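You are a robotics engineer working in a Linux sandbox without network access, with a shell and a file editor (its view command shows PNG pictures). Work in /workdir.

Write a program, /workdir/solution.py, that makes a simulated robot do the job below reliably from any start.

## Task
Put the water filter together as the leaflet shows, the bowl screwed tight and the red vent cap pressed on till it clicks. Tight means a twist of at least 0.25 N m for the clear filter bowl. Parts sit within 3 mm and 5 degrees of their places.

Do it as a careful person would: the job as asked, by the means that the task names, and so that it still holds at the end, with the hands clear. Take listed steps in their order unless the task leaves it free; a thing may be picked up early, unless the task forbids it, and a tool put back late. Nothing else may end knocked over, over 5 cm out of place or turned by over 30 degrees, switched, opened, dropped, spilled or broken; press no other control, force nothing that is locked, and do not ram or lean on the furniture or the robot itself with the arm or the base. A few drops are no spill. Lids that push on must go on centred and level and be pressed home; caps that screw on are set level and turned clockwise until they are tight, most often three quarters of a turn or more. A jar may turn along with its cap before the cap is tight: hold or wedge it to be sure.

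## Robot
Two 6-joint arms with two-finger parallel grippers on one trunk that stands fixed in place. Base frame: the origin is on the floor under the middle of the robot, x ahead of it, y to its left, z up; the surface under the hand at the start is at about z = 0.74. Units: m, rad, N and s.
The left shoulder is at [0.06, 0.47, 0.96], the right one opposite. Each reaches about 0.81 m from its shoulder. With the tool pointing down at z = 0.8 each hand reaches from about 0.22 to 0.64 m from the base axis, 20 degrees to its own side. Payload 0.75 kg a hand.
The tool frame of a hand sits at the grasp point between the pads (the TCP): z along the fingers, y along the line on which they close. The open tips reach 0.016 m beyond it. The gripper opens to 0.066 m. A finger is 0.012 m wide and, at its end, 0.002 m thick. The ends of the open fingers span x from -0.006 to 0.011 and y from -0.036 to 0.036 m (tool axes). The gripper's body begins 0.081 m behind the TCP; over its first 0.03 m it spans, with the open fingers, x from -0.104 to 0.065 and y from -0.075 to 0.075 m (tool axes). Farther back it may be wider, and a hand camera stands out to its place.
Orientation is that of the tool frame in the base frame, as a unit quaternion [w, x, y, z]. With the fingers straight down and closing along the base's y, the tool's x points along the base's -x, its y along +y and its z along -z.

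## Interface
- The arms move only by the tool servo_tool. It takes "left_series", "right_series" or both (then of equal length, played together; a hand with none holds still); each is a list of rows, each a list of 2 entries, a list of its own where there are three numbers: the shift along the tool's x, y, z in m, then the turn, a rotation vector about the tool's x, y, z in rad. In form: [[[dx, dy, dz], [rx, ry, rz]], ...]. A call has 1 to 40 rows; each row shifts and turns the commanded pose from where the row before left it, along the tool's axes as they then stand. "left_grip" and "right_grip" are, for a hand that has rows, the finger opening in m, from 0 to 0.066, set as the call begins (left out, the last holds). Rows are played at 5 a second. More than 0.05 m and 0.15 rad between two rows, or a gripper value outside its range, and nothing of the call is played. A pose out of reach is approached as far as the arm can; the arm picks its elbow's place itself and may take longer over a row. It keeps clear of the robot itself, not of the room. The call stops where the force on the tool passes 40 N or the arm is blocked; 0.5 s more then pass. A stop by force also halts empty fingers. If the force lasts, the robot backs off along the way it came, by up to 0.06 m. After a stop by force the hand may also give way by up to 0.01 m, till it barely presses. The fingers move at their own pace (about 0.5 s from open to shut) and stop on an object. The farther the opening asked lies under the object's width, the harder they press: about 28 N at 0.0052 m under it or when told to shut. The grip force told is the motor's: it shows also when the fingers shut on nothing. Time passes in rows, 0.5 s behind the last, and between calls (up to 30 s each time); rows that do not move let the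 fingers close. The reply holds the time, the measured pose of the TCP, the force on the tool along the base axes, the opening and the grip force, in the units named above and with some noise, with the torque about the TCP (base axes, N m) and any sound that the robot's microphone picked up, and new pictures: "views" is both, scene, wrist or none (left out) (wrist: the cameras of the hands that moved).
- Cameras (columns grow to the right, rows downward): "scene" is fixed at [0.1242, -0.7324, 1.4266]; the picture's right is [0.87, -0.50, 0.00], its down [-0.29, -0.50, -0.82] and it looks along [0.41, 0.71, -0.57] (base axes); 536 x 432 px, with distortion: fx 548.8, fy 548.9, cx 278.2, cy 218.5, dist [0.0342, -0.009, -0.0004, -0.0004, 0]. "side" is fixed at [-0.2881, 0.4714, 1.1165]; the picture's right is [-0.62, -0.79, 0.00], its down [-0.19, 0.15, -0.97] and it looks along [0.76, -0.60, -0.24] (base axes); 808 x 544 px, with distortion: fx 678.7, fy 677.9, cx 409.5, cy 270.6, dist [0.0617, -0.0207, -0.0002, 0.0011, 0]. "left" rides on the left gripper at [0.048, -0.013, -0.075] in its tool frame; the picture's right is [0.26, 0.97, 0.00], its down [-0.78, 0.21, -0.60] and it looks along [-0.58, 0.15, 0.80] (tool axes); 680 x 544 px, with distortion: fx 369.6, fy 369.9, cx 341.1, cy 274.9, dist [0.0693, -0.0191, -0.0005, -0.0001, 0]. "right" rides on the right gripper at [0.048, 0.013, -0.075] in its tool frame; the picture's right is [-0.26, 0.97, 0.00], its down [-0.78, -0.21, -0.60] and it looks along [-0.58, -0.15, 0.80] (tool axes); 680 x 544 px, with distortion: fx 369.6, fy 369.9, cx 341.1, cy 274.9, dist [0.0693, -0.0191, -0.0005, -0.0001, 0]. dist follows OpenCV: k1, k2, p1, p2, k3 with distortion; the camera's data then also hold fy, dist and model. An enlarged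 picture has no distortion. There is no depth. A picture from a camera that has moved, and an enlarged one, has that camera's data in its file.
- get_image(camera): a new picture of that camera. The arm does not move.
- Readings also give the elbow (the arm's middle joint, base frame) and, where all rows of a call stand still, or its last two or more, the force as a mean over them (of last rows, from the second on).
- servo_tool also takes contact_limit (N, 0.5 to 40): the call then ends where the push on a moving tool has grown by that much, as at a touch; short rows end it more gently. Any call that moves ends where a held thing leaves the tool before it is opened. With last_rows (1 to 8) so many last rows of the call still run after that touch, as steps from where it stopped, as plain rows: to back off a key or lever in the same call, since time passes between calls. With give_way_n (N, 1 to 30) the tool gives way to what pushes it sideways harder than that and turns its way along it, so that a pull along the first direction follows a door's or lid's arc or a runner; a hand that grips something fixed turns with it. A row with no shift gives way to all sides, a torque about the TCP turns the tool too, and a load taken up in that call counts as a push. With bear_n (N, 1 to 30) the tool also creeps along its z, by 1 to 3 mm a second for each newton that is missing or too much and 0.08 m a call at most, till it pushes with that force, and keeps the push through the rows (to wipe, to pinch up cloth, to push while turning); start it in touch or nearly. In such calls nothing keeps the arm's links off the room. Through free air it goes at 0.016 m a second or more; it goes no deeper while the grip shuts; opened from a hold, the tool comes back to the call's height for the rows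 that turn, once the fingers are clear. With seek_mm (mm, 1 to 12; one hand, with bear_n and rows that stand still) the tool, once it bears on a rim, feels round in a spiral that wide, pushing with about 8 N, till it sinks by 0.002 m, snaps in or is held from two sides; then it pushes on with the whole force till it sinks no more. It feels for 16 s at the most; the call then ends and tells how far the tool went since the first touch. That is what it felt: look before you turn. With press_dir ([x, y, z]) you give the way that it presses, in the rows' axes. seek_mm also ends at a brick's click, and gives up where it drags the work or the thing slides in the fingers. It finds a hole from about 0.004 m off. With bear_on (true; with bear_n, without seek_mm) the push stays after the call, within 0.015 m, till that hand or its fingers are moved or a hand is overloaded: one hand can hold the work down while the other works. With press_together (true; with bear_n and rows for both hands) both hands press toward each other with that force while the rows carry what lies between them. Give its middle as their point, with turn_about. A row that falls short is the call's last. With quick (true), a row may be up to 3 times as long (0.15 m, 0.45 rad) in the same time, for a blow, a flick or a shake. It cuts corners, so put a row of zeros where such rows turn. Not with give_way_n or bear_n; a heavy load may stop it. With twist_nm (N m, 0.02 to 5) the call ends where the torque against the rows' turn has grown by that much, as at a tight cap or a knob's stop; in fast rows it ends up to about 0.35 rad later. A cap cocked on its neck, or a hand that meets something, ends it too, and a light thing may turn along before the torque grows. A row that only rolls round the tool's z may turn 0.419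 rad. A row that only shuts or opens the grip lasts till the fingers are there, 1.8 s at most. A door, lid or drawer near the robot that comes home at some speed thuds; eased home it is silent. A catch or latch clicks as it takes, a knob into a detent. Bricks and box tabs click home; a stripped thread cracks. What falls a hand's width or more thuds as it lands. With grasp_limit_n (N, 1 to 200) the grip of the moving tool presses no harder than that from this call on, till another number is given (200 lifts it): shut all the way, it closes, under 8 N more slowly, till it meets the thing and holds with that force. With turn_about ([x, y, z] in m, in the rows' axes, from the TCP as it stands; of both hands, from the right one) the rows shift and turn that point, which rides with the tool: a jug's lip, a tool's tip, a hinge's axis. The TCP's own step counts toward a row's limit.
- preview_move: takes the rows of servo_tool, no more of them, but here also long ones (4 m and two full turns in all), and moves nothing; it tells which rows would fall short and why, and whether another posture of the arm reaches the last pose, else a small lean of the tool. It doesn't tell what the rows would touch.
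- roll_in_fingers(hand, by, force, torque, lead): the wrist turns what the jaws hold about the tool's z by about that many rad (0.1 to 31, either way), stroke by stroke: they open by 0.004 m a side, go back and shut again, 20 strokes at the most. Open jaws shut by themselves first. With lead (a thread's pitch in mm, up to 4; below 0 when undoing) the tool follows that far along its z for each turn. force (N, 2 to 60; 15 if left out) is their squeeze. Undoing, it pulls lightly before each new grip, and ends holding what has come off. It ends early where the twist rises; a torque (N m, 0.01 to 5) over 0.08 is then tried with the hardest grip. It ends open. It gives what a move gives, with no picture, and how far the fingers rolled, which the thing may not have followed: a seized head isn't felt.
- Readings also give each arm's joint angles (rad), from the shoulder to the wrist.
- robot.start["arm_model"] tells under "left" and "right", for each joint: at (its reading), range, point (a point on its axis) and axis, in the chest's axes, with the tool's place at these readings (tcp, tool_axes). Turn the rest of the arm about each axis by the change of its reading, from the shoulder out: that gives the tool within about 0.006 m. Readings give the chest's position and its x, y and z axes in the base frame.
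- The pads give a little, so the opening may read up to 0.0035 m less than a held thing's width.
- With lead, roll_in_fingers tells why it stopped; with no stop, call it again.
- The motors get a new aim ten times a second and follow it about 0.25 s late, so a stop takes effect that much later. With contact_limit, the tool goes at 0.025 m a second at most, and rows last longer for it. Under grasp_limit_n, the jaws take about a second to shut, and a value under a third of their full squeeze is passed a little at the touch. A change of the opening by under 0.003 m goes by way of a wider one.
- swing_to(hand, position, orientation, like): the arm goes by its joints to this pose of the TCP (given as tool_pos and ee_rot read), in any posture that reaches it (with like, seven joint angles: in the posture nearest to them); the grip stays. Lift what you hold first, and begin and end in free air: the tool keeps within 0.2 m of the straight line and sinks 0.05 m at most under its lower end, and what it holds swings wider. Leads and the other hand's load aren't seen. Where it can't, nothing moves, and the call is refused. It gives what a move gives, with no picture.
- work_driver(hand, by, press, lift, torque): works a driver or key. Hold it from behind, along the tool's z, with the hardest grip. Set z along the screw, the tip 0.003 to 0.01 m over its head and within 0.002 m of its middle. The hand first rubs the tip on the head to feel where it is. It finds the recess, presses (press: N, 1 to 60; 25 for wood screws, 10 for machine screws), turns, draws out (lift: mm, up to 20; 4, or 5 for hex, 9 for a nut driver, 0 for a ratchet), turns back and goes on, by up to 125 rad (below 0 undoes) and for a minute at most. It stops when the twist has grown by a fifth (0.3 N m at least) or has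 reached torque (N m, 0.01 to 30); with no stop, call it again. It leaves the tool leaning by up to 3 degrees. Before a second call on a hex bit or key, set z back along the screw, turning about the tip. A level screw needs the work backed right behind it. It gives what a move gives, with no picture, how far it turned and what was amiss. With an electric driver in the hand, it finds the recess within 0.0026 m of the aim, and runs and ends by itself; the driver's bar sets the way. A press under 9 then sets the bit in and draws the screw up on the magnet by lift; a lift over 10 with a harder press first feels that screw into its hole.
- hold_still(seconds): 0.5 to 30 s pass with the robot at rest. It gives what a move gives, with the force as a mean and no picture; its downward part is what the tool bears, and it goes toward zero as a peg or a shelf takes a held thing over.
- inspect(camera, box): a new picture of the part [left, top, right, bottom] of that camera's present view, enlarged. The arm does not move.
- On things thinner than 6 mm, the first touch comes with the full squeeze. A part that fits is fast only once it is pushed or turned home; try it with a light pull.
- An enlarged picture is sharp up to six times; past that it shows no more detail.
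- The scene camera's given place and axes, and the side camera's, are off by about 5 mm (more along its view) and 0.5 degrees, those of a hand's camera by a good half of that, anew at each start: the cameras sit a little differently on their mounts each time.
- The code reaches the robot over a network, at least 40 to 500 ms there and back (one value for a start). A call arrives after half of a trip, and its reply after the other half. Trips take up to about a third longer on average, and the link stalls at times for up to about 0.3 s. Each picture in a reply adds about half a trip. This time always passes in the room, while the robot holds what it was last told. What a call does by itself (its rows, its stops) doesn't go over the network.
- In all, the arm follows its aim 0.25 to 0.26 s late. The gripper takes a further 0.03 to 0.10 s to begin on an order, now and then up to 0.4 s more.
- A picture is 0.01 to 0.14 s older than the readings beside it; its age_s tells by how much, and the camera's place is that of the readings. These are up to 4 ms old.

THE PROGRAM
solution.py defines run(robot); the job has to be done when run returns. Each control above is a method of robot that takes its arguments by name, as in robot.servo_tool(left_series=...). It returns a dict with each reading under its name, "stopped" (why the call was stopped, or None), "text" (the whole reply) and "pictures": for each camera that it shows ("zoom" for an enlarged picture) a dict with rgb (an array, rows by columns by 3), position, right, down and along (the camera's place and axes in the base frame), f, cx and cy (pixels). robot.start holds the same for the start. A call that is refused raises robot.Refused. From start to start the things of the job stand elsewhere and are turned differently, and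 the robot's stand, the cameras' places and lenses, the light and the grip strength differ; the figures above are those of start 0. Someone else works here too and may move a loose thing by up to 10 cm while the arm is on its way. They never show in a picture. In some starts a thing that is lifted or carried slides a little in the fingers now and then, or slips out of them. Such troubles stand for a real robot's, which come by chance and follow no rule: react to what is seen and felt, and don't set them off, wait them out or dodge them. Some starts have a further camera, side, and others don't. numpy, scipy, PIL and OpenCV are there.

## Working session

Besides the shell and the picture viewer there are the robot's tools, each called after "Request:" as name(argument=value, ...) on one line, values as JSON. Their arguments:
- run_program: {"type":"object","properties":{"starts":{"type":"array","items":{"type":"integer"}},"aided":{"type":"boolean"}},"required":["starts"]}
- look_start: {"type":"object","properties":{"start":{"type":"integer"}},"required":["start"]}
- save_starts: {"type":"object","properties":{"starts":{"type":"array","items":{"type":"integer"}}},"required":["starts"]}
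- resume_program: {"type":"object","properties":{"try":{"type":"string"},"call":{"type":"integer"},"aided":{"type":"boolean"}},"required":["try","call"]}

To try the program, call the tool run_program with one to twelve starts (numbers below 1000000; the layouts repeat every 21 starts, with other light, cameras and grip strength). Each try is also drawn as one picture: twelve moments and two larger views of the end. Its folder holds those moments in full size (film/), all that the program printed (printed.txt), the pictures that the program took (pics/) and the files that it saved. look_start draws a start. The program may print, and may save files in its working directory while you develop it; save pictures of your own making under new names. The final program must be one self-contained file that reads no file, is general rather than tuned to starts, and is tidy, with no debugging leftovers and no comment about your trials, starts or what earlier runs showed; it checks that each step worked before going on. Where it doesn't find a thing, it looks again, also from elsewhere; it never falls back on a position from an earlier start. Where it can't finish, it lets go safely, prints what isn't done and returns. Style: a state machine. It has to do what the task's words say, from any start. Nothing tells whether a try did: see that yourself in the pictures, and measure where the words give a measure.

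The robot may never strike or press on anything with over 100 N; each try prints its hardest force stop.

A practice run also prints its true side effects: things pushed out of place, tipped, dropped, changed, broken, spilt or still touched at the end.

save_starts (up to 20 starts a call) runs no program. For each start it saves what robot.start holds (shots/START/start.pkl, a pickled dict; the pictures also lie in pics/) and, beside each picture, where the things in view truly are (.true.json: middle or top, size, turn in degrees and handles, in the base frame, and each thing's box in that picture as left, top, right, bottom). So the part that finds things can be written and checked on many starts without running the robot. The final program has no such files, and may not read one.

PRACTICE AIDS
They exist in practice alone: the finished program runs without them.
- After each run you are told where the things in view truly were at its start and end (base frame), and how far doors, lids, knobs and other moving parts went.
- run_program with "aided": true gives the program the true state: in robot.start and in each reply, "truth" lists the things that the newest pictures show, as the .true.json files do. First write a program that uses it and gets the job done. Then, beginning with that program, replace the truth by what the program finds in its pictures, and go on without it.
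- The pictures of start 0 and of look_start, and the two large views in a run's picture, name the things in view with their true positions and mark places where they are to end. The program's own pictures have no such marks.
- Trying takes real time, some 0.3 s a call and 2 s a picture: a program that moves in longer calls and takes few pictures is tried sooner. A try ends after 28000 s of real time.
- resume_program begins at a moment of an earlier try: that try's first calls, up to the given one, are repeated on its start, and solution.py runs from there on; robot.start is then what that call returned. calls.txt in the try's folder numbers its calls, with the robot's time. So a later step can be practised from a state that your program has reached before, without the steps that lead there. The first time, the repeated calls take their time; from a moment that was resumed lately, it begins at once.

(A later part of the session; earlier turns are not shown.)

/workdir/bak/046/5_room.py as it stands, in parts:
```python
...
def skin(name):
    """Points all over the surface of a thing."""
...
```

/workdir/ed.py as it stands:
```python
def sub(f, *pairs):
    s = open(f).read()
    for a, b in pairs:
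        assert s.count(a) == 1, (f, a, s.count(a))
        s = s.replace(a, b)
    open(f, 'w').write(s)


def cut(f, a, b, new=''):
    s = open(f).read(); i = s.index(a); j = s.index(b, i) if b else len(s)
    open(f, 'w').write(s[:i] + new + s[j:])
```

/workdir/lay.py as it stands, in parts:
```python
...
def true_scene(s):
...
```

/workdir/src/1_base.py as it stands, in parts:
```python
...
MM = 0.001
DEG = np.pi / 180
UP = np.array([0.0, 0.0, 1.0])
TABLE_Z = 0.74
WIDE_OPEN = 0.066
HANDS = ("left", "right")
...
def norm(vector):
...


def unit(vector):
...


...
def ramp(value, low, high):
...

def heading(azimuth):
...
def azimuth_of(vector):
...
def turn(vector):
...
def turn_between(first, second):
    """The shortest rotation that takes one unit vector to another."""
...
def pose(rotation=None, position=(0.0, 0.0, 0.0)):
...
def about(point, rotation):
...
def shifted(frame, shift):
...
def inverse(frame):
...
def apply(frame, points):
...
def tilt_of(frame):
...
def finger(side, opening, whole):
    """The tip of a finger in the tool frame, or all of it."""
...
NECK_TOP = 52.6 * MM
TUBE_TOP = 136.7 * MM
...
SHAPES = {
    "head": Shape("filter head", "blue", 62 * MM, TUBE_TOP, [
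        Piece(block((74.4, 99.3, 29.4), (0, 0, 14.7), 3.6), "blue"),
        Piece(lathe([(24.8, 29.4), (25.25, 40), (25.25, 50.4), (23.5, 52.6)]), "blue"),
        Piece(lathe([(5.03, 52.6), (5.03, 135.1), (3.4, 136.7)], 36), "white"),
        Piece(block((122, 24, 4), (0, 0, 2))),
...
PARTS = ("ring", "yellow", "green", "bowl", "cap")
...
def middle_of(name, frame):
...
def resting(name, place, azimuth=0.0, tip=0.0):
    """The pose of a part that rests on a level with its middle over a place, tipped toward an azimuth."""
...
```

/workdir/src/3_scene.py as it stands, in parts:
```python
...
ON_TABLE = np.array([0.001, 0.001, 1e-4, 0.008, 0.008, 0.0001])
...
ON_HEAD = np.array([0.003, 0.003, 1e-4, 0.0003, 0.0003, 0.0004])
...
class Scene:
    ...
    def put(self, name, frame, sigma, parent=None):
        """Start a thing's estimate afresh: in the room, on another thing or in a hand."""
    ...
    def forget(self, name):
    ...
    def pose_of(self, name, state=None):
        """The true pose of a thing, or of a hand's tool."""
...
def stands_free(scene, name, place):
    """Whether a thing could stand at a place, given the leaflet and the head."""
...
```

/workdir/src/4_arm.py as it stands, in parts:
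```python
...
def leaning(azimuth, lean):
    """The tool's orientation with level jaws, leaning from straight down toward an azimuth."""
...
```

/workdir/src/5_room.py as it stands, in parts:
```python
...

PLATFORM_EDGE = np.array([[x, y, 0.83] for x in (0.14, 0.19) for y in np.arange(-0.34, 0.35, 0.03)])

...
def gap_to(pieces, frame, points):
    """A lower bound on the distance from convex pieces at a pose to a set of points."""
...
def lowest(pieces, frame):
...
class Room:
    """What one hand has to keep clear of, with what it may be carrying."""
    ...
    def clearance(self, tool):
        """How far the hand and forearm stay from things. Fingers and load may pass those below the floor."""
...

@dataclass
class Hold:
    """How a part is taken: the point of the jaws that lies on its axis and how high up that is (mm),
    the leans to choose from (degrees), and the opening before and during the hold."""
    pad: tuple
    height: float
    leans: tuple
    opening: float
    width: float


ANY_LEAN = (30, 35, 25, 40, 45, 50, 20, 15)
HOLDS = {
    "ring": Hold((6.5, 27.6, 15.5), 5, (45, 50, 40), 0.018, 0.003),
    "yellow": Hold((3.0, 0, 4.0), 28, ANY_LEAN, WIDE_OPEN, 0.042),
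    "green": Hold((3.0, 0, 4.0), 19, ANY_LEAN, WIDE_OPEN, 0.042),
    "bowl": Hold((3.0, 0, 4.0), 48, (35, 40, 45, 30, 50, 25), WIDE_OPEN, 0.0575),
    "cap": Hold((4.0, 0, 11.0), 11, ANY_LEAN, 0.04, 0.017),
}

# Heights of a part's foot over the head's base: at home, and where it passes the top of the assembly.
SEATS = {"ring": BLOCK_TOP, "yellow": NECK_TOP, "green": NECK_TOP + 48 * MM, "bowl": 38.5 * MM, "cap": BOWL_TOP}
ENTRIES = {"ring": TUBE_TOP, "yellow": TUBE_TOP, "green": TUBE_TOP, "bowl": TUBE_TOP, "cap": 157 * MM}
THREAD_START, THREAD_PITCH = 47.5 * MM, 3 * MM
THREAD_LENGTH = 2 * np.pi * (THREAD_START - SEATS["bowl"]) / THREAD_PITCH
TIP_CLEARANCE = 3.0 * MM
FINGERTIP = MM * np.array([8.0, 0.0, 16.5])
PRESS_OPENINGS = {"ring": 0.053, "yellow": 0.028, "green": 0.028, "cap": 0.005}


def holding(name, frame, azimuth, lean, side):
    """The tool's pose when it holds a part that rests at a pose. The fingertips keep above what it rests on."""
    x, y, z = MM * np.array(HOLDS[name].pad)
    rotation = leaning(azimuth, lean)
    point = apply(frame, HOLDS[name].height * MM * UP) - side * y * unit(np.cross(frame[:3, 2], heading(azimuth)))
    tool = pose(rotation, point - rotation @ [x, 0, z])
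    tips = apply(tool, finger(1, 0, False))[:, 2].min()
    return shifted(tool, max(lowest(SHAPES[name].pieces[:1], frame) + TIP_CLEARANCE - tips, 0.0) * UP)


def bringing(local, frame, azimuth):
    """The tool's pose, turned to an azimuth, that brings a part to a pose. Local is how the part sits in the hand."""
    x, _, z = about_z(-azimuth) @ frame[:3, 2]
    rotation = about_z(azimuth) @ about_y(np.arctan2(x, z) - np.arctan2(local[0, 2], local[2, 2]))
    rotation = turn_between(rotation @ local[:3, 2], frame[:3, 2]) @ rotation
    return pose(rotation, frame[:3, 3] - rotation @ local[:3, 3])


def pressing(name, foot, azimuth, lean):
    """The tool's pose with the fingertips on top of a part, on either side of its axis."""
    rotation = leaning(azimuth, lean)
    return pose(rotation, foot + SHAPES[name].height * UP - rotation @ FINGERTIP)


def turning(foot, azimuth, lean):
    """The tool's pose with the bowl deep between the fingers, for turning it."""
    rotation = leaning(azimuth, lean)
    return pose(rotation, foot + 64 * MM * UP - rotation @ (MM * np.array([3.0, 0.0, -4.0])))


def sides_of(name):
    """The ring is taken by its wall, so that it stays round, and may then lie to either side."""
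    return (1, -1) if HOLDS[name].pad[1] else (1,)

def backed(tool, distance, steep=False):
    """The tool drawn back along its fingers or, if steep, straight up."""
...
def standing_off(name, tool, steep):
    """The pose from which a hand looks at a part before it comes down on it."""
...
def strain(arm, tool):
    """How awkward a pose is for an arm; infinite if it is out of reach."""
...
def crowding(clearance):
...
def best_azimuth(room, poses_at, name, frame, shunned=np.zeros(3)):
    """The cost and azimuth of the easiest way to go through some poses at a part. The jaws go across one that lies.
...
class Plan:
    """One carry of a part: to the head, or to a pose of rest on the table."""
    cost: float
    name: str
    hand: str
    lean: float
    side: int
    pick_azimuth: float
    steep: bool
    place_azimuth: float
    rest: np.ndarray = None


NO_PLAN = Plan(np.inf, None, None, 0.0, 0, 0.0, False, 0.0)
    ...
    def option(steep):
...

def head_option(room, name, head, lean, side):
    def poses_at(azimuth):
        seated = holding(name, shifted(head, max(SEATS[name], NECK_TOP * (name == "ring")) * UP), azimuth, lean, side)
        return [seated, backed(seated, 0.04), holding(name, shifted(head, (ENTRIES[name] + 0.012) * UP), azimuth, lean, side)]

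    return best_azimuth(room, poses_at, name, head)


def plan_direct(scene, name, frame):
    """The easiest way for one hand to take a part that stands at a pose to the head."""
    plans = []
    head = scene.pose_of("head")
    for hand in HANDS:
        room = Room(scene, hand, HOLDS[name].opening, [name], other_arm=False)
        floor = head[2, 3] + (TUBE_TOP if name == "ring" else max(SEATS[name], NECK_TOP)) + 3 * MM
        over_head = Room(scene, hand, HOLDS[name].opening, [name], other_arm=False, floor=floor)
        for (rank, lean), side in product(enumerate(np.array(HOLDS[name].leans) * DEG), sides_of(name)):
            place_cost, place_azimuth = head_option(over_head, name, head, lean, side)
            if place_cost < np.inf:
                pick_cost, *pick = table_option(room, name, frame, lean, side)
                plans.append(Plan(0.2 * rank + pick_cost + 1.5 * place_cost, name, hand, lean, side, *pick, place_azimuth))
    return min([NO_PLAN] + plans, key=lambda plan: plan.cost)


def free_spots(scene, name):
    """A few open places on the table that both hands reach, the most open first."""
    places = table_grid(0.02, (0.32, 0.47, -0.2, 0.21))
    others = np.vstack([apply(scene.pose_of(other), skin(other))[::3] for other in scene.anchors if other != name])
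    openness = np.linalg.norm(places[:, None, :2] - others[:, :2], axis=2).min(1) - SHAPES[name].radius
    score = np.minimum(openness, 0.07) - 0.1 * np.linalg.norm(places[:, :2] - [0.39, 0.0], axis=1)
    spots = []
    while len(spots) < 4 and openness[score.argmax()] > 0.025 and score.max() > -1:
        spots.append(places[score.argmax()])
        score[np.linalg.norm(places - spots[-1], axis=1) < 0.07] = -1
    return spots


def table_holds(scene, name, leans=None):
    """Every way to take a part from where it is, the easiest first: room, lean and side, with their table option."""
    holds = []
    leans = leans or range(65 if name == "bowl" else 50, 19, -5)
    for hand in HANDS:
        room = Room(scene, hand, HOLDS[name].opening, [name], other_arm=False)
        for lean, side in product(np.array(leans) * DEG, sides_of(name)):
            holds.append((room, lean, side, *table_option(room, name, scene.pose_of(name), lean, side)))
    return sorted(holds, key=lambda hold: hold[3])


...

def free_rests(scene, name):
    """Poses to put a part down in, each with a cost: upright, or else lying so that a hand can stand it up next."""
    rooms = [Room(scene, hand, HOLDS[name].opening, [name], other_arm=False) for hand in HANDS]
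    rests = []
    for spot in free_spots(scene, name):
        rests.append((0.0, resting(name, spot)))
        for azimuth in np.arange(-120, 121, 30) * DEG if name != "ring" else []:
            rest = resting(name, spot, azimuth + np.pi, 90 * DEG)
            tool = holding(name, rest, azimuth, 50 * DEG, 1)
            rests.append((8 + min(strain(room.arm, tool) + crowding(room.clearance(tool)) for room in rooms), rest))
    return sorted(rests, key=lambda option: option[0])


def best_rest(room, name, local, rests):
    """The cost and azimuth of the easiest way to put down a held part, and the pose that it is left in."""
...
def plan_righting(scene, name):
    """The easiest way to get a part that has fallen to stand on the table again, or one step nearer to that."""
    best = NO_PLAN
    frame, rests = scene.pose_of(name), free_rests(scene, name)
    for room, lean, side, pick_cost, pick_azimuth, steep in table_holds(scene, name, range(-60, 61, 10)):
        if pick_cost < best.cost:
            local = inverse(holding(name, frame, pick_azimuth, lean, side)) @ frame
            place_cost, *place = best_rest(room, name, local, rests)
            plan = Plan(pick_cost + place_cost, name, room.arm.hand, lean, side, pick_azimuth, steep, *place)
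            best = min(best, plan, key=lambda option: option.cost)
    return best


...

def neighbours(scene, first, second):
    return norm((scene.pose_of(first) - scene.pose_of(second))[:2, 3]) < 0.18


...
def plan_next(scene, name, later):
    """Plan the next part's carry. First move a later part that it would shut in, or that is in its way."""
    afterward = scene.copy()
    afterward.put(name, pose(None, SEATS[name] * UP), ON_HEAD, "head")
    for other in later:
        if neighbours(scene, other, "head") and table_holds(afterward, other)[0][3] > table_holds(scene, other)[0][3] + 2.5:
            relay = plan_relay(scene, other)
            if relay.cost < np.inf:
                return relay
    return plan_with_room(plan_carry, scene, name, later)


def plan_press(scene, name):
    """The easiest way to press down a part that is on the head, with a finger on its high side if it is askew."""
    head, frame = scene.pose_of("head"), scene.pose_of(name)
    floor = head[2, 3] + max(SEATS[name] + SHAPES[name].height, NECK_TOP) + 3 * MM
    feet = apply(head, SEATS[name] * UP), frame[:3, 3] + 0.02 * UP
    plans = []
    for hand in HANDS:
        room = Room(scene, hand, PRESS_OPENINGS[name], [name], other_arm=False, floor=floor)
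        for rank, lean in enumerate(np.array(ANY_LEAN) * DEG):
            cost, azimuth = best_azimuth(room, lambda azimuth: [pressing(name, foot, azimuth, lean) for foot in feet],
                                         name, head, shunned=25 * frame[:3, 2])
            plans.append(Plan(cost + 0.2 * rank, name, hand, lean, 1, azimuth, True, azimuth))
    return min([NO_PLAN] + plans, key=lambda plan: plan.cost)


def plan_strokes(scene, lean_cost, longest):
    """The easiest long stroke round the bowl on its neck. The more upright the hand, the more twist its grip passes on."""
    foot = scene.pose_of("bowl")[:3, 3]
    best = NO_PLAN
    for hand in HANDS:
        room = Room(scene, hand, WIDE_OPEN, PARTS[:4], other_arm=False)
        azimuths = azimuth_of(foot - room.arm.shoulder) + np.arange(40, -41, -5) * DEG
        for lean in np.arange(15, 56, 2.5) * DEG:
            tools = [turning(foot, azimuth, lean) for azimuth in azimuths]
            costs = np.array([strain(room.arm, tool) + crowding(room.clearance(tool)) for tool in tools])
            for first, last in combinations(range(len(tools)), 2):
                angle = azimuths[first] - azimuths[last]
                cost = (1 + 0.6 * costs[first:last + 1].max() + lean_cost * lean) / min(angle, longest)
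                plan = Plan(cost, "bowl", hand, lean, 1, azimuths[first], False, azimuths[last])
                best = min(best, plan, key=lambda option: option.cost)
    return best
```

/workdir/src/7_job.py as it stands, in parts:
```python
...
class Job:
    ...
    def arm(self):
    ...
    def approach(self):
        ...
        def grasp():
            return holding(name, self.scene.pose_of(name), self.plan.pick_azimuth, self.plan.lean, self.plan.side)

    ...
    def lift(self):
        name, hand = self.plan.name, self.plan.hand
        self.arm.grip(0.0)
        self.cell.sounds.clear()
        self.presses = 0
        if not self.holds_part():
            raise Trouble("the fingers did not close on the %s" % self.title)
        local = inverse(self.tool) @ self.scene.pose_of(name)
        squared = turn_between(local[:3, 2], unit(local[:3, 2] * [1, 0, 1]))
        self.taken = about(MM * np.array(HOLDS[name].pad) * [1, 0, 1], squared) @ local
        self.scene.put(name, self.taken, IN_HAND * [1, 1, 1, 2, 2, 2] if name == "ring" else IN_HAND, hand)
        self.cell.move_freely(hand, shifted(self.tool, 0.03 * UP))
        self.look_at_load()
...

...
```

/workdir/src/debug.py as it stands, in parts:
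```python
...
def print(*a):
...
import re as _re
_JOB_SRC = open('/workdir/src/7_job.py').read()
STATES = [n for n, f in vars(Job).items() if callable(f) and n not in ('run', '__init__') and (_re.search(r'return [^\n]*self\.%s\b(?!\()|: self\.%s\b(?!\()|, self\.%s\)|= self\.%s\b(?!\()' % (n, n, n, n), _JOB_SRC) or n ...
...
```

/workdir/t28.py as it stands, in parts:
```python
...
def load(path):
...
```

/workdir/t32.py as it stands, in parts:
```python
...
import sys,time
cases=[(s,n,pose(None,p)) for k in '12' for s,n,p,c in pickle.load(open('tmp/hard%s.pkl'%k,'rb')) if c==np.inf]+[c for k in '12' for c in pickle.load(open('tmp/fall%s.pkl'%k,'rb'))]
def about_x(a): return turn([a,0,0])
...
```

```bash
cd /workdir && cat > tmp/p.py <<'EOF'
from ed import *
sub('src/5_room.py',
('''def pressing(name, foot, azimuth, lean):
    """The tool's pose with the fingertips on top of a part, on either side of its axis."""
    rotation = leaning(azimuth, lean)
    return pose(rotation, foot + SHAPES[name].height * UP - rotation @ FINGERTIP)
''','''def pressing(name, foot, azimuth, lean):
    """The tool's pose with the fingertips on top of a part, on either side of its axis."""
    rotation = leaning(azimuth, lean)
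    return pose(rotation, foot + SHAPES[name].height * UP - rotation @ FINGERTIP)


def nudging(name, frame, azimuth, lean, way, level):
    """The tool's pose with the shut fingers just behind a part, their tips at a share of its height."""
    rotation, points = leaning(azimuth, lean), apply(frame, skin(name))
    low, high = points[:, 2].min(), points[:, 2].max()
    tips = np.append(middle_of(name, frame)[:2], low + max(level * (high - low), TIP_CLEARANCE))
    fingers = tips + (SHUT_FINGERS - FINGERTIP) @ rotation.T
    behind = (fingers[fingers[:, 2] < high + 4 * MM] @ heading(way)).max() - (points @ heading(way)).min() + 3 * MM
    return pose(rotation, tips - behind * heading(way) - rotation @ FINGERTIP)
'''),
('''PRESS_OPENINGS =''','''SHUT_FINGERS = np.vstack([np.linspace(points[:-4], points[4:], 8).reshape(-1, 3) for points in (finger(1, 0, True), finger(-1, 0, True))])
NUDGE = 0.045
PRESS_OPENINGS ='''),
('''    """One carry of a part: to the head, or to a pose of rest on the table."""''',
 '''    """One carry of a part: to the head, or to a pose of rest on the table.

    With a level, the part is not taken but nudged, toward the place azimuth.
    """'''),
('''    rest: np.ndarray = None
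''','''    rest: np.ndarray = None
    level: float = None
'''),
('''def neighbours(scene, first, second):''','''def gap_round(scene, name, frame):
    """How far a part at a pose would be from the other things."""
    return min(gap_to([piece for piece in SHAPES[other].pieces if piece.planes is not None], scene.pose_of(other), apply(frame, skin(name)))
               for other in set(scene.anchors) - {name, "ring"})


def plan_nudge(scene, name):
    """The easiest way to push a part out of a tight place with the shut fingers."""
    best = NO_PLAN
    frame = scene.pose_of(name)
    rooms = [Room(scene, hand, 0.0, [name], other_arm=False) for hand in HANDS]
    for way in np.arange(0, 360, 20) * DEG:
        shifts = np.linspace(0, NUDGE, 6)[:, None] * heading(way)
        gaps = [gap_round(scene, name, shifted(frame, shift)) for shift in shifts]
        if min(gaps) < min(gaps[0] - MM, -2 * MM):
            continue
        onward = 6 * ramp(-gaps[-1], -0.035, 0.0) + 40 * shifts[-1] @ unit(frame[:3, 3] - OPEN_TABLE)
        for room, lean, level in product(rooms, np.arange(0, 61, 15) * DEG, (0.3, 0.75)):
            def poses_at(azimuth):
                tool = nudging(name, frame, azimuth, lean, way, level)
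                return [shifted(tool, shift) for shift in (0.04 * UP, 0.02 * UP, *shifts)]

            if onward + 2 * level < best.cost:
                cost, azimuth = best_azimuth(room, poses_at, name, pose(None, frame[:3, 3]))
                plan = Plan(onward + 2 * level + cost, name, room.arm.hand, lean, 1, azimuth, True, way, level=level)
                best = min(best, plan, key=lambda option: option.cost)
    return best


def neighbours(scene, first, second):'''),
('''np.linalg.norm(places[:, :2] - [0.39, 0.0], axis=1)''','''np.linalg.norm(places - OPEN_TABLE, axis=1)'''),
('''PLATFORM_EDGE =''','''OPEN_TABLE = np.array([0.39, 0.0, TABLE_Z])
PLATFORM_EDGE ='''),
)
EOF
PYTHONPATH=. python3 tmp/p.py; grep -n "def table_grid" -A8 src/*.py; grep -n "def stands_free" -A14 src/*.py
cat > t33.py <<'EOF'
# closed-loop offline test of plan_nudge on the hard cases
from lay import *
import sys,time
cases=[(s,n,pose(None,p)) for k in '12' for s,n,p,c in pickle.load(open('tmp/hard%s.pkl'%k,'rb')) if c==np.inf]+[c for k in '12' for c in pickle.load(open('tmp/fall%s.pkl'%k,'rb'))]
if len(sys.argv)>2: cases=pickle.load(open(sys.argv[2],'rb'))
ok=0
for s,name,frame in cases[int(sys.argv[1])::2]:
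    sc=true_scene(s)
    for o in PARTS[:PARTS.index(name)]: sc.put(o,pose(None,SEATS[o]*UP),ON_HEAD,'head')
    for o in PARTS[PARTS.index(name)+1:]: sc.forget(o)
    out=[]; t0=time.time(); lying=name!='ring' and abs(frame[2,2])<.95; mid=middle_of(name,frame); res='FAIL'
    for k in range(4):
        sc.put(name,frame,ON_TABLE)
        c=table_holds(sc,name,range(-60,61,10) if lying else None)[0][3]
        if c<9: res='ok %.1f'%c; ok+=1; break
        p=plan_nudge(sc,name)
        if p is NO_PLAN: res='NO PLAN (hold %.1f)'%c; break
        out.append('[%.1f %s way %d lean %d az %d lev %.1f]'%(p.cost,p.hand[0],p.place_azimuth/DEG,p.lean/DEG,p.pick_azimuth/DEG,p.level)); frame=shifted(frame,(NUDGE-.003)*heading(p.place_azimuth))
    print(s,name,np.round(apply(inverse(sc.pose_of('head')),mid)[:2]/MM),'lying %d'%(azimuth_of(frame[:3,2])/DEG) if lying else 'up',*out,res,'%.0fs'%(time.time()-t0),flush=True)
print('ok',ok)
EOF
export OMP_NUM_THREADS=1; (timeout 560 python3 t33.py 0 > tmp/o0.txt 2>&1 &  timeout 560 python3 t33.py 1 > tmp/o1.txt 2>&1; wait); cat tmp/o0.txt tmp/o1.txt
```

```text
src/2_vision.py:15:def table_grid(step, area=WORK_AREA):
src/2_vision.py-16-    x, y = np.meshgrid(np.arange(area[0], area[1], step), np.arange(area[2], area[3], step), indexing="ij")
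src/2_vision.py-17-    return np.column_stack([x.ravel(), y.ravel(), np.full(x.size, TABLE_Z)])
src/2_vision.py-18-
src/2_vision.py-19-
src/2_vision.py-20-def tint(rgb):
src/2_vision.py-21-    """Red and blue against green, as logarithms."""
src/2_vision.py-22-    logs = np.log(np.maximum(rgb, 0.0) + 6.0)
src/2_vision.py-23-    return logs[..., 0] - logs[..., 1], logs[..., 2] - logs[..., 1]
src/3_scene.py:274:def stands_free(scene, name, place):
src/3_scene.py-275-    """Whether a thing could stand at a place, given the leaflet and the head."""
src/3_scene.py-276-    if "leaflet" in scene.anchors:
src/3_scene.py-277-        x, y, _ = apply(inverse(scene.pose_of("leaflet")), place)
src/3_scene.py-278-        if x > 0 and abs(y) < LEAFLET_WIDTH / 2:
src/3_scene.py-279-            return False
src/3_scene.py-280-    if name != "head" and "head" in scene.anchors:
src/3_scene.py-281-        return norm(place - scene.pose_of("head")[:3, 3]) > 0.03 + SHAPES[name].radius
src/3_scene.py-282-    return True
src/3_scene.py-283-
src/3_scene.py-284-
src/3_scene.py-285-def find_upright(scene, views, name):
src/3_scene.py-286-    """Look for a thing anywhere on the table, and take it into the scene if its outline fits."""
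src/3_scene.py-287-    scene.forget(name)
src/3_scene.py-288-    trials = []
13 cap [ 105. -137.] up NO PLAN (hold inf) 12s
14 green [168. 164.] up [1.9 l way 280 lean 59 az -44 lev 0.8] NO PLAN (hold inf) 20s
7 cap [31. 75.] up [7.7 l way 59 lean 29 az -49 lev 0.8] ok 0.2 16s
14 green [226. 161.] up NO PLAN (hold inf) 9s
13 cap [  95. -105.] up NO PLAN (hold inf) 13s
6 green [ 83. -41.] up [6.8 r way 80 lean 59 az 66 lev 0.8] NO PLAN (hold inf) 19s
10 cap [-29. -75.] lying -85 [6.7 r way 140 lean 59 az 73 lev 0.8] [2.3 l way 280 lean 45 az -29 lev 0.3] ok 0.7 51s
5 cap [23. 84.] lying -23 [7.5 l way 119 lean 45 az -79 lev 0.8] ok 4.8 16s
19 green [ 78. 125.] lying 76 [0.2 l way 280 lean 29 az -30 lev 0.3] [1.5 l way 320 lean 29 az -33 lev 0.3] [0.6 l way 280 lean 45 az -48 lev 0.3] [4.6 l way 280 lean 59 az -58 lev 0.8] FAIL 31s
15 green [ 21. -90.] lying -22 [4.6 r way 340 lean 14 az 35 lev 0.8] ok 1.0 14s
19 green [  37. -112.] lying -148 [2.0 r way 20 lean 29 az 39 lev 0.3] ok 0.3 6s
10 ring [144. -32.] up NO PLAN (hold inf) 13s
9 ring [ 94. -17.] up NO PLAN (hold inf) 10s
19 cap [-17. -76.] lying 178 NO PLAN (hold inf) 17s
9 cap [66.  8.] lying 39 NO PLAN (hold inf) 8s
11 cap [  -1. -122.] lying 127 [-0.4 r way 200 lean 29 az 40 lev 0.3] ok 0.6 6s
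6 yellow [66. 10.] up [9.6 r way 59 lean 59 az 63 lev 0.8] NO PLAN (hold inf) 18s
12 yellow [-66. -33.] lying -38 [1.9 l way 239 lean 59 az -49 lev 0.8] ok 0.6 14s
7 yellow [137. 140.] up [5.9 l way 260 lean 45 az -32 lev 0.8] [1.9 l way 239 lean 45 az -35 lev 0.8] [4.8 l way 260 lean 59 az -53 lev 0.8] NO PLAN (hold inf) 34s
ok 7
14 green [253. 206.] up NO PLAN (hold inf) 12s
13 cap [ 30. -80.] up NO PLAN (hold inf) 19s
13 cap [ 128. -109.] up NO PLAN (hold inf) 10s
13 cap [ 33. -89.] up NO PLAN (hold inf) 17s
19 green [91. 26.] up [3.4 l way 300 lean 59 az -73 lev 0.8] NO PLAN (hold inf) 21s
6 green [ 2. 71.] up NO PLAN (hold inf) 1s
4 green [101. -85.] lying -76 [2.5 r way 59 lean 59 az 48 lev 0.8] NO PLAN (hold inf) 16s
18 green [-60. -56.] lying 68 [2.5 r way 119 lean 45 az 30 lev 0.8] ok 0.6 20s
4 cap [-34. -99.] lying -47 [0.0 r way 140 lean 29 az 38 lev 0.3] ok 5.1 10s
17 cap [-81.  -7.] lying 76 [0.1 r way 140 lean 29 az 47 lev 0.8] ok 0.5 28s
15 bowl [-18.  69.] lying -164 [5.2 l way 200 lean 45 az -56 lev 0.3] [5.8 l way 200 lean 29 az -44 lev 0.8] ok 0.4 29s
14 bowl [-77.  61.] lying 100 [2.5 l way 180 lean 29 az -52 lev 0.8] ok 0.3 10s
10 green [ 36. -99.] lying 134 [2.3 r way 20 lean 29 az 35 lev 0.3] [2.4 r way 260 lean 45 az 56 lev 0.8] [-0.1 r way 80 lean 29 az 31 lev 0.3] [2.4 r way 260 lean 45 az 56 lev 0.8] FAIL 15s
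12 yellow [48. 65.] lying -61 [5.6 l way 0 lean 59 az -33 lev 0.8] ok 2.4 11s
6 ring [63. 25.] up NO PLAN (hold inf) 7s
14 cap [ 48. -29.] up NO PLAN (hold inf) 15s
14 cap [43. 13.] lying -152 NO PLAN (hold inf) 13s
15 green [64. -1.] up [9.8 r way 80 lean 45 az 76 lev 0.8] [8.1 l way 320 lean 59 az -57 lev 0.8] NO PLAN (hold inf) 34s
10 yellow [-33.  78.] lying -84 [3.8 l way 160 lean 29 az -40 lev 0.8] ok 0.4 9s
ok 7
```

```bash
cd /workdir && cat > t34.py <<'EOF'
# falls along the carry path, rolling on until they touch something -> tmp/real<seed>.pkl (those without an easy hold)
from lay import *
import sys,time
rng=np.random.default_rng(int(sys.argv[1])); hard=[]; n=0
for k in range(int(sys.argv[2])):
    s=int(rng.choice([i for i in range(21) if i not in (0,2)])); name=PARTS[rng.integers(5)]; sc=true_scene(s)
    P=sc.pose_of(name)[:3,3]
    for o in PARTS[:PARTS.index(name)]: sc.put(o,pose(None,SEATS[o]*UP),ON_HEAD,'head')
    for o in PARTS[PARTS.index(name)+1:]: sc.forget(o)
    H=sc.pose_of('head')[:3,3]; hover=H-.07*unit(H-[.06,.47*np.sign(P[1]),TABLE_Z])
    while True:
        u=rng.uniform(0,1.4); p=P+(hover-P)*u if u<1 else hover+(H-hover)*(u-1)/.4
        p=p+[*rng.normal(0,.035,2),0]; tip=0 if name=='ring' else rng.choice([0,90,90,90,180]); az=rng.uniform(-np.pi,np.pi)
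        f=resting(name,p,az,tip*DEG); d=apply(inverse(sc.pose_of('head')),p)
        if gap_round(sc,name,f)>0 and stands_free(sc,name,p) and (abs(d[0])>.04 or abs(d[1])>.052) and not (name=='ring' and np.hypot(d[0],abs(d[1])-.075)<.035): break
    if tip==90:
        for j in range(int(rng.exponential(.06)/.002)):
            g=shifted(f,.002*heading(az+np.pi/2))
            if gap_round(sc,name,g)<0 or g[0,3]<.27: break
            f=g
    sc.put(name,f,ON_TABLE); n+=1
    c=table_holds(sc,name,range(-60,61,10))[0][3]
    if c>6: hard.append((s,name,f))
print(n,len(hard)); pickle.dump(hard,open('tmp/real%s.pkl'%sys.argv[1],'wb'))
EOF
export OMP_NUM_THREADS=1; (timeout 560 python3 t34.py 1 220 > tmp/o0.txt 2>&1 &  timeout 560 python3 t34.py 2 220 > tmp/o1.txt 2>&1; wait); cat tmp/o0.txt tmp/o1.txt
```

```text
220 24
220 19
```

```bash
cd /workdir && cat > t35.py <<'EOF'
from lay import *
import sys,time
cases=pickle.load(open('tmp/real%s.pkl'%sys.argv[1],'rb'))
def hold2(name,frame,az,lean,side,cant,op):
    x,y,z=MM*np.array(HOLDS[name].pad); C=turn(cant*heading(az)); rot=C@leaning(az,lean); up=C@UP
    point=apply(frame,HOLDS[name].height*MM*UP)-side*y*unit(np.cross(frame[:3,2],heading(az)))
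    tool=pose(rot,point-rot@[x,0,z]); tips=apply(tool,np.vstack([finger(k,op,False) for k in (1,-1)]))
    rise=max(TABLE_Z+.002-tips[:,2].min(),0)/up[2]
    return shifted(tool,rise*up),((point-tips)@up).max()-rise
def endwise(name,frame,az,lean,op):
    rot=leaning(az,lean); x,y,z=MM*np.array(HOLDS[name].pad); tool=pose(rot,middle_of(name,frame)-rot@[x,0,z])
    return shifted(tool,max(TABLE_Z+.003-apply(tool,finger(1,0,False))[:,2].min(),0)*UP),1
tot={}
for s,name,frame in cases:
    sc=true_scene(s)
    for o in PARTS[:PARTS.index(name)]: sc.put(o,pose(None,SEATS[o]*UP),ON_HEAD,'head')
    for o in PARTS[PARTS.index(name)+1:]: sc.forget(o)
    sc.put(name,frame,ON_TABLE); out=[]; t0=time.time()
    lying=name!='ring' and abs(frame[2,2])<.95; mid=middle_of(name,frame)
    narrow=min(HOLDS[name].opening,{'ring':.012,'cap':.026}.get(name,2*SHAPES[name].radius+.008))
    a0=azimuth_of(frame[:3,2]); full=np.arange(-180,180,7.5)*DEG
    A0=a0+np.array([0,180])*DEG if lying else full; A1=a0+np.array([0,180,12,-12,168,192])*DEG if lying else full
    W=HOLDS[name].opening
    for label,op,rolls,A in (('base',W,[0],A0),('narrow',narrow,[0],A0),('slack',narrow,[0],A1),('cant',narrow,[-12,12]+[-24,24,-36,36]*int(lying),A0),('wcant',W,[-12,12]+[-24,24,-36,36]*int(lying),A0),('end',min(SHAPES[name].height+.012,.066),[0],a0+np.array([90,-90])*DEG if lying and name!='bowl' else [])):
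        best=99
        for hand in HANDS:
            room=Room(sc,hand,op,[name],other_arm=False)
            for lean,az,roll,side in product(np.arange(-60,61,10)*DEG,A,rolls,sides_of(name)):
                tool,depth=endwise(name,frame,az,lean,op) if label=='end' else hold2(name,frame,az,lean,side,roll*DEG,op)
                if lying and depth<.0025: continue
                st=strain(room.arm,tool)
                if st>best: continue
                c=room.clearance(tool)
                if st+crowding(c)<best:
                    for steep in (0,1):
                        ps=[backed(tool,x,steep) for x in (.015,.035)]+[standing_off(name,tool,steep)]
                        best=min(best,max([st]+[strain(room.arm,p) for p in ps])+crowding(min([c]+[room.clearance(p) for p in ps])))
        out.append('%s %4.1f'%(label,best)); tot[label]=tot.get(label,0)+(best<6)
    print(('%d %s %s %s'%(s,name,np.round(apply(inverse(sc.pose_of('head')),mid)[:2]/MM),'lying %d'%(a0/DEG) if lying else 'up')).ljust(36),*out,flush=True)
print(tot)
EOF
export OMP_NUM_THREADS=1; (timeout 560 python3 t35.py 1 > tmp/o0.txt 2>&1 &  timeout 560 python3 t35.py 2 > tmp/o1.txt 2>&1; wait); cat tmp/o0.txt tmp/o1.txt
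```

```text
10 green [-33.  74.] lying -106      base 99.0 narrow 99.0 slack 99.0 cant  0.6 wcant  2.7 end 99.0
17 yellow [-29. -92.] lying -73      base 99.0 narrow 99.0 slack 99.0 cant  1.5 wcant  2.2 end  3.0
15 green [-37.  75.] lying 175       base 99.0 narrow 99.0 slack  4.7 cant  2.9 wcant  4.9 end 99.0
10 yellow [70. 43.] up               base 99.0 narrow 99.0 slack 99.0 cant  2.7 wcant  4.0 end 99.0
3 cap [-37.  61.] lying -115         base 99.0 narrow 99.0 slack  6.1 cant  5.7 wcant 99.0 end  4.5
19 green [163. 133.] lying -76       base 99.0 narrow 99.0 slack 99.0 cant  0.1 wcant  0.2 end 99.0
13 cap [ 70. -13.] lying 92          base 99.0 narrow 99.0 slack 99.0 cant 99.0 wcant 99.0 end 99.0
4 green [-50.  68.] lying -121       base 99.0 narrow 99.0 slack 99.0 cant  2.4 wcant  5.0 end  0.1
3 cap [184.  77.] lying -95          base 99.0 narrow 99.0 slack 99.0 cant 99.0 wcant 99.0 end 99.0
6 green [ 51. -69.] lying 56         base 99.0 narrow 99.0 slack 99.0 cant 99.0 wcant  4.8 end 99.0
18 cap [-20. -67.] lying -97         base 99.0 narrow 99.0 slack 99.0 cant 99.0 wcant 99.0 end 99.0
3 cap [139. 179.] lying -85          base 99.0 narrow 99.0 slack 99.0 cant 99.0 wcant 99.0 end 99.0
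6 yellow [-48. -78.] lying -64       base  5.9 narrow  2.8 slack  2.6 cant  0.3 wcant  0.8 end  0.3
13 cap [-23. -68.] up                base 99.0 narrow  4.9 slack  4.9 cant  4.1 wcant 99.0 end 99.0
9 yellow [-36. -83.] lying -106      base 99.0 narrow 99.0 slack  5.1 cant  0.3 wcant  2.2 end 99.0
19 green [-21. 111.] lying -158      base  5.9 narrow  5.7 slack  3.9 cant  0.3 wcant  1.2 end  0.0
18 cap [ 61. -31.] lying 34          base 99.0 narrow 99.0 slack 99.0 cant  5.9 wcant 99.0 end  4.1
3 cap [ 49. 108.] lying -149         base 99.0 narrow 99.0 slack 99.0 cant 99.0 wcant 99.0 end  0.1
18 bowl [ -25. -113.] lying -87      base 99.0 narrow 99.0 slack  3.4 cant  0.2 wcant  0.2 end 99.0
14 yellow [-31.  83.] lying -95      base 99.0 narrow 99.0 slack 99.0 cant  1.1 wcant  2.2 end 99.0
17 yellow [-57. -53.] lying -64      base 99.0 narrow 99.0 slack 99.0 cant  3.1 wcant  5.1 end  0.5
14 cap [75. 84.] lying -90           base 99.0 narrow 99.0 slack 99.0 cant 99.0 wcant 99.0 end 99.0
17 green [109. 109.] lying -97       base 99.0 narrow 99.0 slack 99.0 cant  0.1 wcant 99.0 end 99.0
3 cap [-47.  40.] lying -88          base 99.0 narrow 99.0 slack 99.0 cant 99.0 wcant 99.0 end  3.8
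{'base': np.int64(2), 'narrow': np.int64(3), 'slack': np.int64(6), 'cant': np.int64(16), 'wcant': np.int64(13), 'end': np.int64(9)}
10 yellow [ 10. 117.] lying -172     base 99.0 narrow  7.8 slack  5.4 cant  0.5 wcant  1.1 end  0.0
19 green [78. 61.] up                base  4.0 narrow  2.2 slack  2.2 cant  0.8 wcant  0.8 end 99.0
16 bowl [-75.  32.] lying -114       base 99.0 narrow 99.0 slack 99.0 cant  0.5 wcant  0.5 end 99.0
5 green [38. 78.] lying -156         base 99.0 narrow 99.0 slack 99.0 cant  1.6 wcant  1.9 end 99.0
7 cap [-68.  16.] lying -94          base 99.0 narrow 99.0 slack  4.2 cant  3.2 wcant  4.3 end  3.2
5 green [65. 93.] lying -126         base 99.0 narrow 99.0 slack 99.0 cant  0.0 wcant 99.0 end  0.4
19 cap [ 79. -16.] lying 152         base 99.0 narrow 99.0 slack 99.0 cant 99.0 wcant 99.0 end 99.0
7 green [-56.  60.] lying -113       base 99.0 narrow 99.0 slack 99.0 cant  3.0 wcant  4.6 end  0.0
6 bowl [-57. -85.] lying -41         base  6.0 narrow  6.0 slack  4.3 cant  0.2 wcant  0.2 end 99.0
11 green [  52. -136.] lying -84     base 99.0 narrow 99.0 slack 99.0 cant  0.4 wcant  2.5 end  0.6
19 green [57. 58.] lying 107         base 99.0 narrow 99.0 slack 99.0 cant 99.0 wcant  5.4 end 99.0
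11 yellow [-73. -26.] lying -62      base 99.0 narrow  4.0 slack  2.8 cant  0.5 wcant  3.3 end  0.3
10 green [-39.  76.] lying -140      base 99.0 narrow 99.0 slack 99.0 cant  1.5 wcant  4.5 end  2.1
13 cap [ 29. -75.] up                base 99.0 narrow 99.0 slack 99.0 cant 99.0 wcant 99.0 end 99.0
19 green [ 60. 115.] lying -125      base 99.0 narrow 99.0 slack  4.9 cant  0.0 wcant  0.0 end  0.0
19 yellow [-44. -80.] lying -72      base 99.0 narrow  5.8 slack  5.3 cant  0.2 wcant  1.4 end  2.0
3 cap [-47.  50.] lying -87          base 99.0 narrow 99.0 slack 99.0 cant 99.0 wcant 99.0 end  3.7
19 green [107. 107.] lying 59        base 99.0 narrow 99.0 slack 99.0 cant  0.0 wcant  0.0 end  0.0
1 yellow [-46. -69.] lying -54       base 99.0 narrow 99.0 slack  4.8 cant  0.9 wcant  3.5 end  0.6
{'base': np.int64(2), 'narrow': np.int64(4), 'slack': np.int64(8), 'cant': np.int64(15), 'wcant': np.int64(15), 'end': np.int64(12)}
```

```bash
cd /workdir && cp src/5_room.py tmp/room_nudge.py && cp bak/055/5_room.py src/ && cat >> lay.py <<'EOF'
def gap_round(scene, name, frame):
    return min(gap_to([piece for piece in SHAPES[other].pieces if piece.planes is not None], scene.pose_of(other), apply(frame, skin(name))) for other in set(scene.anchors) - {name, "ring"})
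EOF
cat > tmp/p.py <<'EOF'
from ed import *
F='src/5_room.py'
sub(F,
('"yellow": Hold((3.0, 0, 4.0), 28, ANY_LEAN, WIDE_OPEN, 0.042)','"yellow": Hold((3.0, 0, 4.0), 28, ANY_LEAN, 0.056, 0.042)'),
('"green": Hold((3.0, 0, 4.0), 19, ANY_LEAN, WIDE_OPEN, 0.042)','"green": Hold((3.0, 0, 4.0), 19, ANY_LEAN, 0.056, 0.042)'),
('ANY_LEAN, 0.04, 0.017)','ANY_LEAN, 0.029, 0.017)'))
cut(F,'def holding(name','def bringing(','''def holding(name, frame, azimuth, lean, side, cant=0.0):
    """The tool's pose when it holds a part that rests at a pose. The fingertips keep above what it rests on.

    A cant rolls the jaws about their heading, which lifts one finger over what stands beside the part.
    """
    hold = HOLDS[name]
    x, y, z = MM * np.array(hold.pad)
    canting = turn(cant * heading(azimuth))
    rotation = canting @ leaning(azimuth, lean)
    point = apply(frame, hold.height * MM * UP) - side * y * unit(np.cross(frame[:3, 2], heading(azimuth)))
    tool = pose(rotation, point - rotation @ [x, 0, z])
    tips = apply(tool, finger(1 if rotation[2, 1] < 0 else -1, hold.opening, False))[:, 2].min()
    rise = max(lowest(SHAPES[name].pieces[:1], frame) + TIP_CLEARANCE - tips, 0.0)
    return shifted(tool, rise / np.cos(cant) * canting[:, 2])


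''')
cut(F,'@dataclass\nclass Plan:','def head_option(','''@dataclass
class Plan:
    """One carry of a part: how it is picked, and how it goes to the head or to a pose of rest on the table."""
    cost: float
    name: str
    hand: str
    lean: float
    pick_azimuth: float
    place_azimuth: float = 0.0
    side: int = 1
    cant: float = 0.0
    steep: bool = False
    rest: np.ndarray = None

    def grasp(self, frame):
        return holding(self.name, frame, self.pick_azimuth, self.lean, self.side, self.cant)


NO_PLAN = Plan(np.inf, None, None, 0.0, 0.0)


def easiest(*plans):
    return min((NO_PLAN,) + plans, key=lambda plan: plan.cost)


def rooms_for(scene, name):
    """The room that each hand has when it goes for a part."""
    return {hand: Room(scene, hand, HOLDS[name].opening, [name], other_arm=False) for hand in HANDS}


def plan_pick(room, name, frame, lean, side, cant=0.0):
    """The easiest way to a part that rests at a pose: along the fingers or, if steep, straight down."""
    def way(steep):
        def poses_at(azimuth):
            tool = holding(name, frame, azimuth, lean, side, cant)
            return [tool, backed(tool, 0.015, steep), backed(tool, 0.035, steep), standing_off(name, tool, steep), backed(tool, 0.03, True)]

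        cost, azimuth = best_azimuth(room, poses_at, name, frame)
        return Plan(cost + steep, name, room.arm.hand, lean, azimuth, side=side, cant=cant, steep=steep)

    along = way(False)
    return along if along.cost < 2.5 or abs(lean) > 41 * DEG or cant else easiest(along, way(True))


''')
cut(F,'def plan_direct(','def free_spots(','''def plan_direct(scene, name, frame):
    """The easiest way for one hand to take a part that stands at a pose to the head."""
    plans = []
    head = scene.pose_of("head")
    floor = head[2, 3] + (TUBE_TOP if name == "ring" else max(SEATS[name], NECK_TOP)) + 3 * MM
    for hand, room in rooms_for(scene, name).items():
        over_head = Room(scene, hand, HOLDS[name].opening, [name], other_arm=False, floor=floor)
        for (rank, lean), side in product(enumerate(np.array(HOLDS[name].leans) * DEG), sides_of(name)):
            cost, azimuth = head_option(over_head, name, head, lean, side)
            if cost < np.inf:
                pick = plan_pick(room, name, frame, lean, side)
                plans.append(replace(pick, cost=0.2 * rank + pick.cost + 1.5 * cost, place_azimuth=azimuth))
    return easiest(*plans)


''')
cut(F,'def table_holds(','def free_rests(','''def plan_picks(scene, name, leans=None):
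    """Every way to take a part from where it is, the easiest first. The jaws cant only where that is needed."""
    frame, rooms = scene.pose_of(name), rooms_for(scene, name).values()
    leans = np.array(leans or range(65 if name == "bowl" else 50, 19, -5)) * DEG
    picks = [plan_pick(room, name, frame, lean, side) for room, lean, side in product(rooms, leans, sides_of(name))]
    if easiest(*picks).cost > 3 and name != "ring":
        lying = abs(frame[2, 2]) < 0.95
        for room, lean, cant in product(rooms, leans, np.array([12, -12] + lying * [24, -24, 36, -36]) * DEG):
            pick = plan_pick(room, name, frame, lean, 1, cant)
            if pick.cost < np.inf and overlap(name, frame, pick) > 2.5 * MM:
                picks.append(replace(pick, cost=pick.cost + abs(cant) * (3 if lying else 10)))
    return sorted(picks, key=lambda pick: pick.cost)


def overlap(name, frame, pick):
    """How far the fingertips reach down past the place where a part is to be held."""
    tips = apply(pick.grasp(frame), finger(1, 0, False)) - apply(frame, HOLDS[name].height * MM * UP)
    return -(tips @ turn(pick.cant * heading(pick.pick_azimuth))[:, 2]).min()


def plan_relay(scene, name):
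    """The easiest way to take a part to a free spot on the table, from which it can go on to the head."""
    best = NO_PLAN
    picks, rooms = plan_picks(scene, name), rooms_for(scene, name)
    for spot in free_spots(scene, name):
        rest = resting(name, spot)
        onward = plan_direct(scene, name, rest).cost
        for pick in picks:
            if onward + pick.cost < best.cost:
                place = plan_pick(rooms[pick.hand], name, rest, pick.lean, pick.side)
                best = easiest(best, replace(pick, cost=onward + pick.cost + place.cost, place_azimuth=place.pick_azimuth, rest=rest))
    return best


''')
sub(F,
('''    rooms = [Room(scene, hand, HOLDS[name].opening, [name], other_arm=False) for hand in HANDS]
    rests = []''','''    rests, rooms = [], rooms_for(scene, name).values()'''),
('''    frame, rests = scene.pose_of(name), free_rests(scene, name)
    for room, lean, side, pick_cost, pick_azimuth, steep in table_holds(scene, name, range(-60, 61, 10)):
        if pick_cost < best.cost:
            local = inverse(holding(name, frame, pick_azimuth, lean, side)) @ frame
            place_cost, *place = best_rest(room, name, local, rests)
            plan = Plan(pick_cost + place_cost, name, room.arm.hand, lean, side, pick_azimuth, steep, *place)
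            best = min(best, plan, key=lambda option: option.cost)
''','''    frame, rests, rooms = scene.pose_of(name), free_rests(scene, name), rooms_for(scene, name)
    for pick in plan_picks(scene, name, range(-60, 61, 10)):
        if pick.cost < best.cost:
            cost, azimuth, rest = best_rest(rooms[pick.hand], name, squared(name, inverse(pick.grasp(frame)) @ frame), rests)
            best = easiest(best, replace(pick, cost=pick.cost + cost, place_azimuth=azimuth, rest=rest))
'''),
('table_holds(afterward, other)[0][3] > table_holds(scene, other)[0][3] + 2.5','plan_picks(afterward, other)[0].cost > plan_picks(scene, other)[0].cost + 2.5'),
('''Plan(cost + 0.2 * rank, name, hand, lean, 1, azimuth, True, azimuth))
    return min([NO_PLAN] + plans, key=lambda plan: plan.cost)''','''Plan(cost + 0.2 * rank, name, hand, lean, azimuth, azimuth))
    return easiest(*plans)'''),
('''                plan = Plan(cost, "bowl", hand, lean, 1, azimuths[first], False, azimuths[last])
                best = min(best, plan, key=lambda option: option.cost)
''','''                best = easiest(best, Plan(cost, "bowl", hand, lean, azimuths[first], azimuths[last]))
'''),
('''def bringing(local''','''def squared(name, local):
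    """How a part between the open fingers comes to sit in them as they shut: flat against both."""
    return about(MM * np.array(HOLDS[name].pad) * [1, 0, 1], turn_between(local[:3, 2], unit(local[:3, 2] * [1, 0, 1]))) @ local


def bringing(local'''))
sub('src/7_job.py',
('''            return holding(name, self.scene.pose_of(name), self.plan.pick_azimuth, self.plan.lean, self.plan.side)''','''            return self.plan.grasp(self.scene.pose_of(name))'''),
('''        local = inverse(self.tool) @ self.scene.pose_of(name)
        squared = turn_between(local[:3, 2], unit(local[:3, 2] * [1, 0, 1]))
        self.taken = about(MM * np.array(HOLDS[name].pad) * [1, 0, 1], squared) @ local
''','''        self.taken = squared(name, inverse(self.tool) @ self.scene.pose_of(name))
'''))
EOF
PYTHONPATH=. python3 tmp/p.py; grep -n "table_option\|table_holds" src/*.py; grep -n "plan\b\|p\.\(side\|lean\)" src/debug.py
cat > t36.py <<'EOF'
from lay import *
import sys,time
k=sys.argv[1]
cases=pickle.load(open('tmp/real%s.pkl'%k,'rb'))+[(s,n,pose(None,p)) for s,n,p,c in pickle.load(open('tmp/hard%s.pkl'%k,'rb')) if c==np.inf]+pickle.load(open('tmp/fall%s.pkl'%k,'rb'))
ok=0
for s,name,frame in cases:
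    sc=true_scene(s)
    for o in PARTS[:PARTS.index(name)]: sc.put(o,pose(None,SEATS[o]*UP),ON_HEAD,'head')
    for o in PARTS[PARTS.index(name)+1:]: sc.forget(o)
    sc.put(name,frame,ON_TABLE); t0=time.time(); mid=middle_of(name,frame)
    p=(plan_carry if frame[2,2]>.95 else plan_righting)(sc,name); ok+=p is not NO_PLAN
    print(('%d %s %s %s'%(s,name,np.round(apply(inverse(sc.pose_of('head')),mid)[:2]/MM),'lying %d'%(azimuth_of(frame[:3,2])/DEG) if abs(frame[2,2])<.95 else 'up %d'%frame[2,2])).ljust(36),
      'NONE' if p is NO_PLAN else '%.1f %s lean %.0f az %.0f cant %.0f ov %.1f rest %s'%(p.cost,p.hand,p.lean/DEG,p.pick_azimuth/DEG,p.cant/DEG,overlap(name,frame,p)/MM,None if p.rest is None else round(tilt_of(p.rest)/DEG)),'%.0fs'%(time.time()-t0),flush=True)
print(ok,len(cases))
EOF
export OMP_NUM_THREADS=1; (timeout 560 python3 t36.py 1 > tmp/o0.txt 2>&1 &  timeout 560 python3 t36.py 2 > tmp/o1.txt 2>&1; wait); cat tmp/o0.txt tmp/o1.txt
```

```text
155:        p = self.plan; t = time.process_time()
157:            say('STATE', n, p.name, p.hand, ('cost %.1f lean %d side %d az %d %d spot %s' % (p.cost, round(p.lean / DEG), p.side, p.pick_azimuth / DEG, p.place_azimuth / DEG, p.rest is not None and (np.round(p.rest[:3, 3], 3), round(tilt_of(p.rest) / DEG)))) if n == 'approach' else '')
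172:        if n == 'reach_round_bowl': p = self.plan; say('strokes', p.hand, 'lean', round(p.lean / DEG, 1), 'az', round(p.pick_azimuth / DEG), round(p.place_azimuth / DEG), 'q', np.round(self.arm.joints, 2))
185:    cell, extra = restore(robot, path); job = Job.__new__(Job); job.twist = 0.0; job.rounds = job.presses = 0; job.fallen = set(); job.taken = None; job.pickup = np.zeros(3); vars(job).update(extra['job']); job.plan.pop('spot', None); job.plan = Plan(**job.plan); job.cell, job.scene = cell, cell.scene
186:    if job.taken is None and job.plan.name in job.scene.anchors: job.taken = job.scene.local(job.plan.name)
Traceback (most recent call last):
  File "/workdir/t36.py", line 11, in <module>
    p=(plan_carry if frame[2,2]>.95 else plan_righting)(sc,name); ok+=p is not NO_PLAN
  File "<string>", line 1462, in plan_righting
  File "<string>", line 1405, in plan_picks
TypeError: can't multiply sequence by non-int of type 'numpy.bool'
Traceback (most recent call last):
  File "/workdir/t36.py", line 11, in <module>
    p=(plan_carry if frame[2,2]>.95 else plan_righting)(sc,name); ok+=p is not NO_PLAN
  File "<string>", line 1462, in plan_righting
  File "<string>", line 1405, in plan_picks
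TypeError: can't multiply sequence by non-int of type 'numpy.bool'
```

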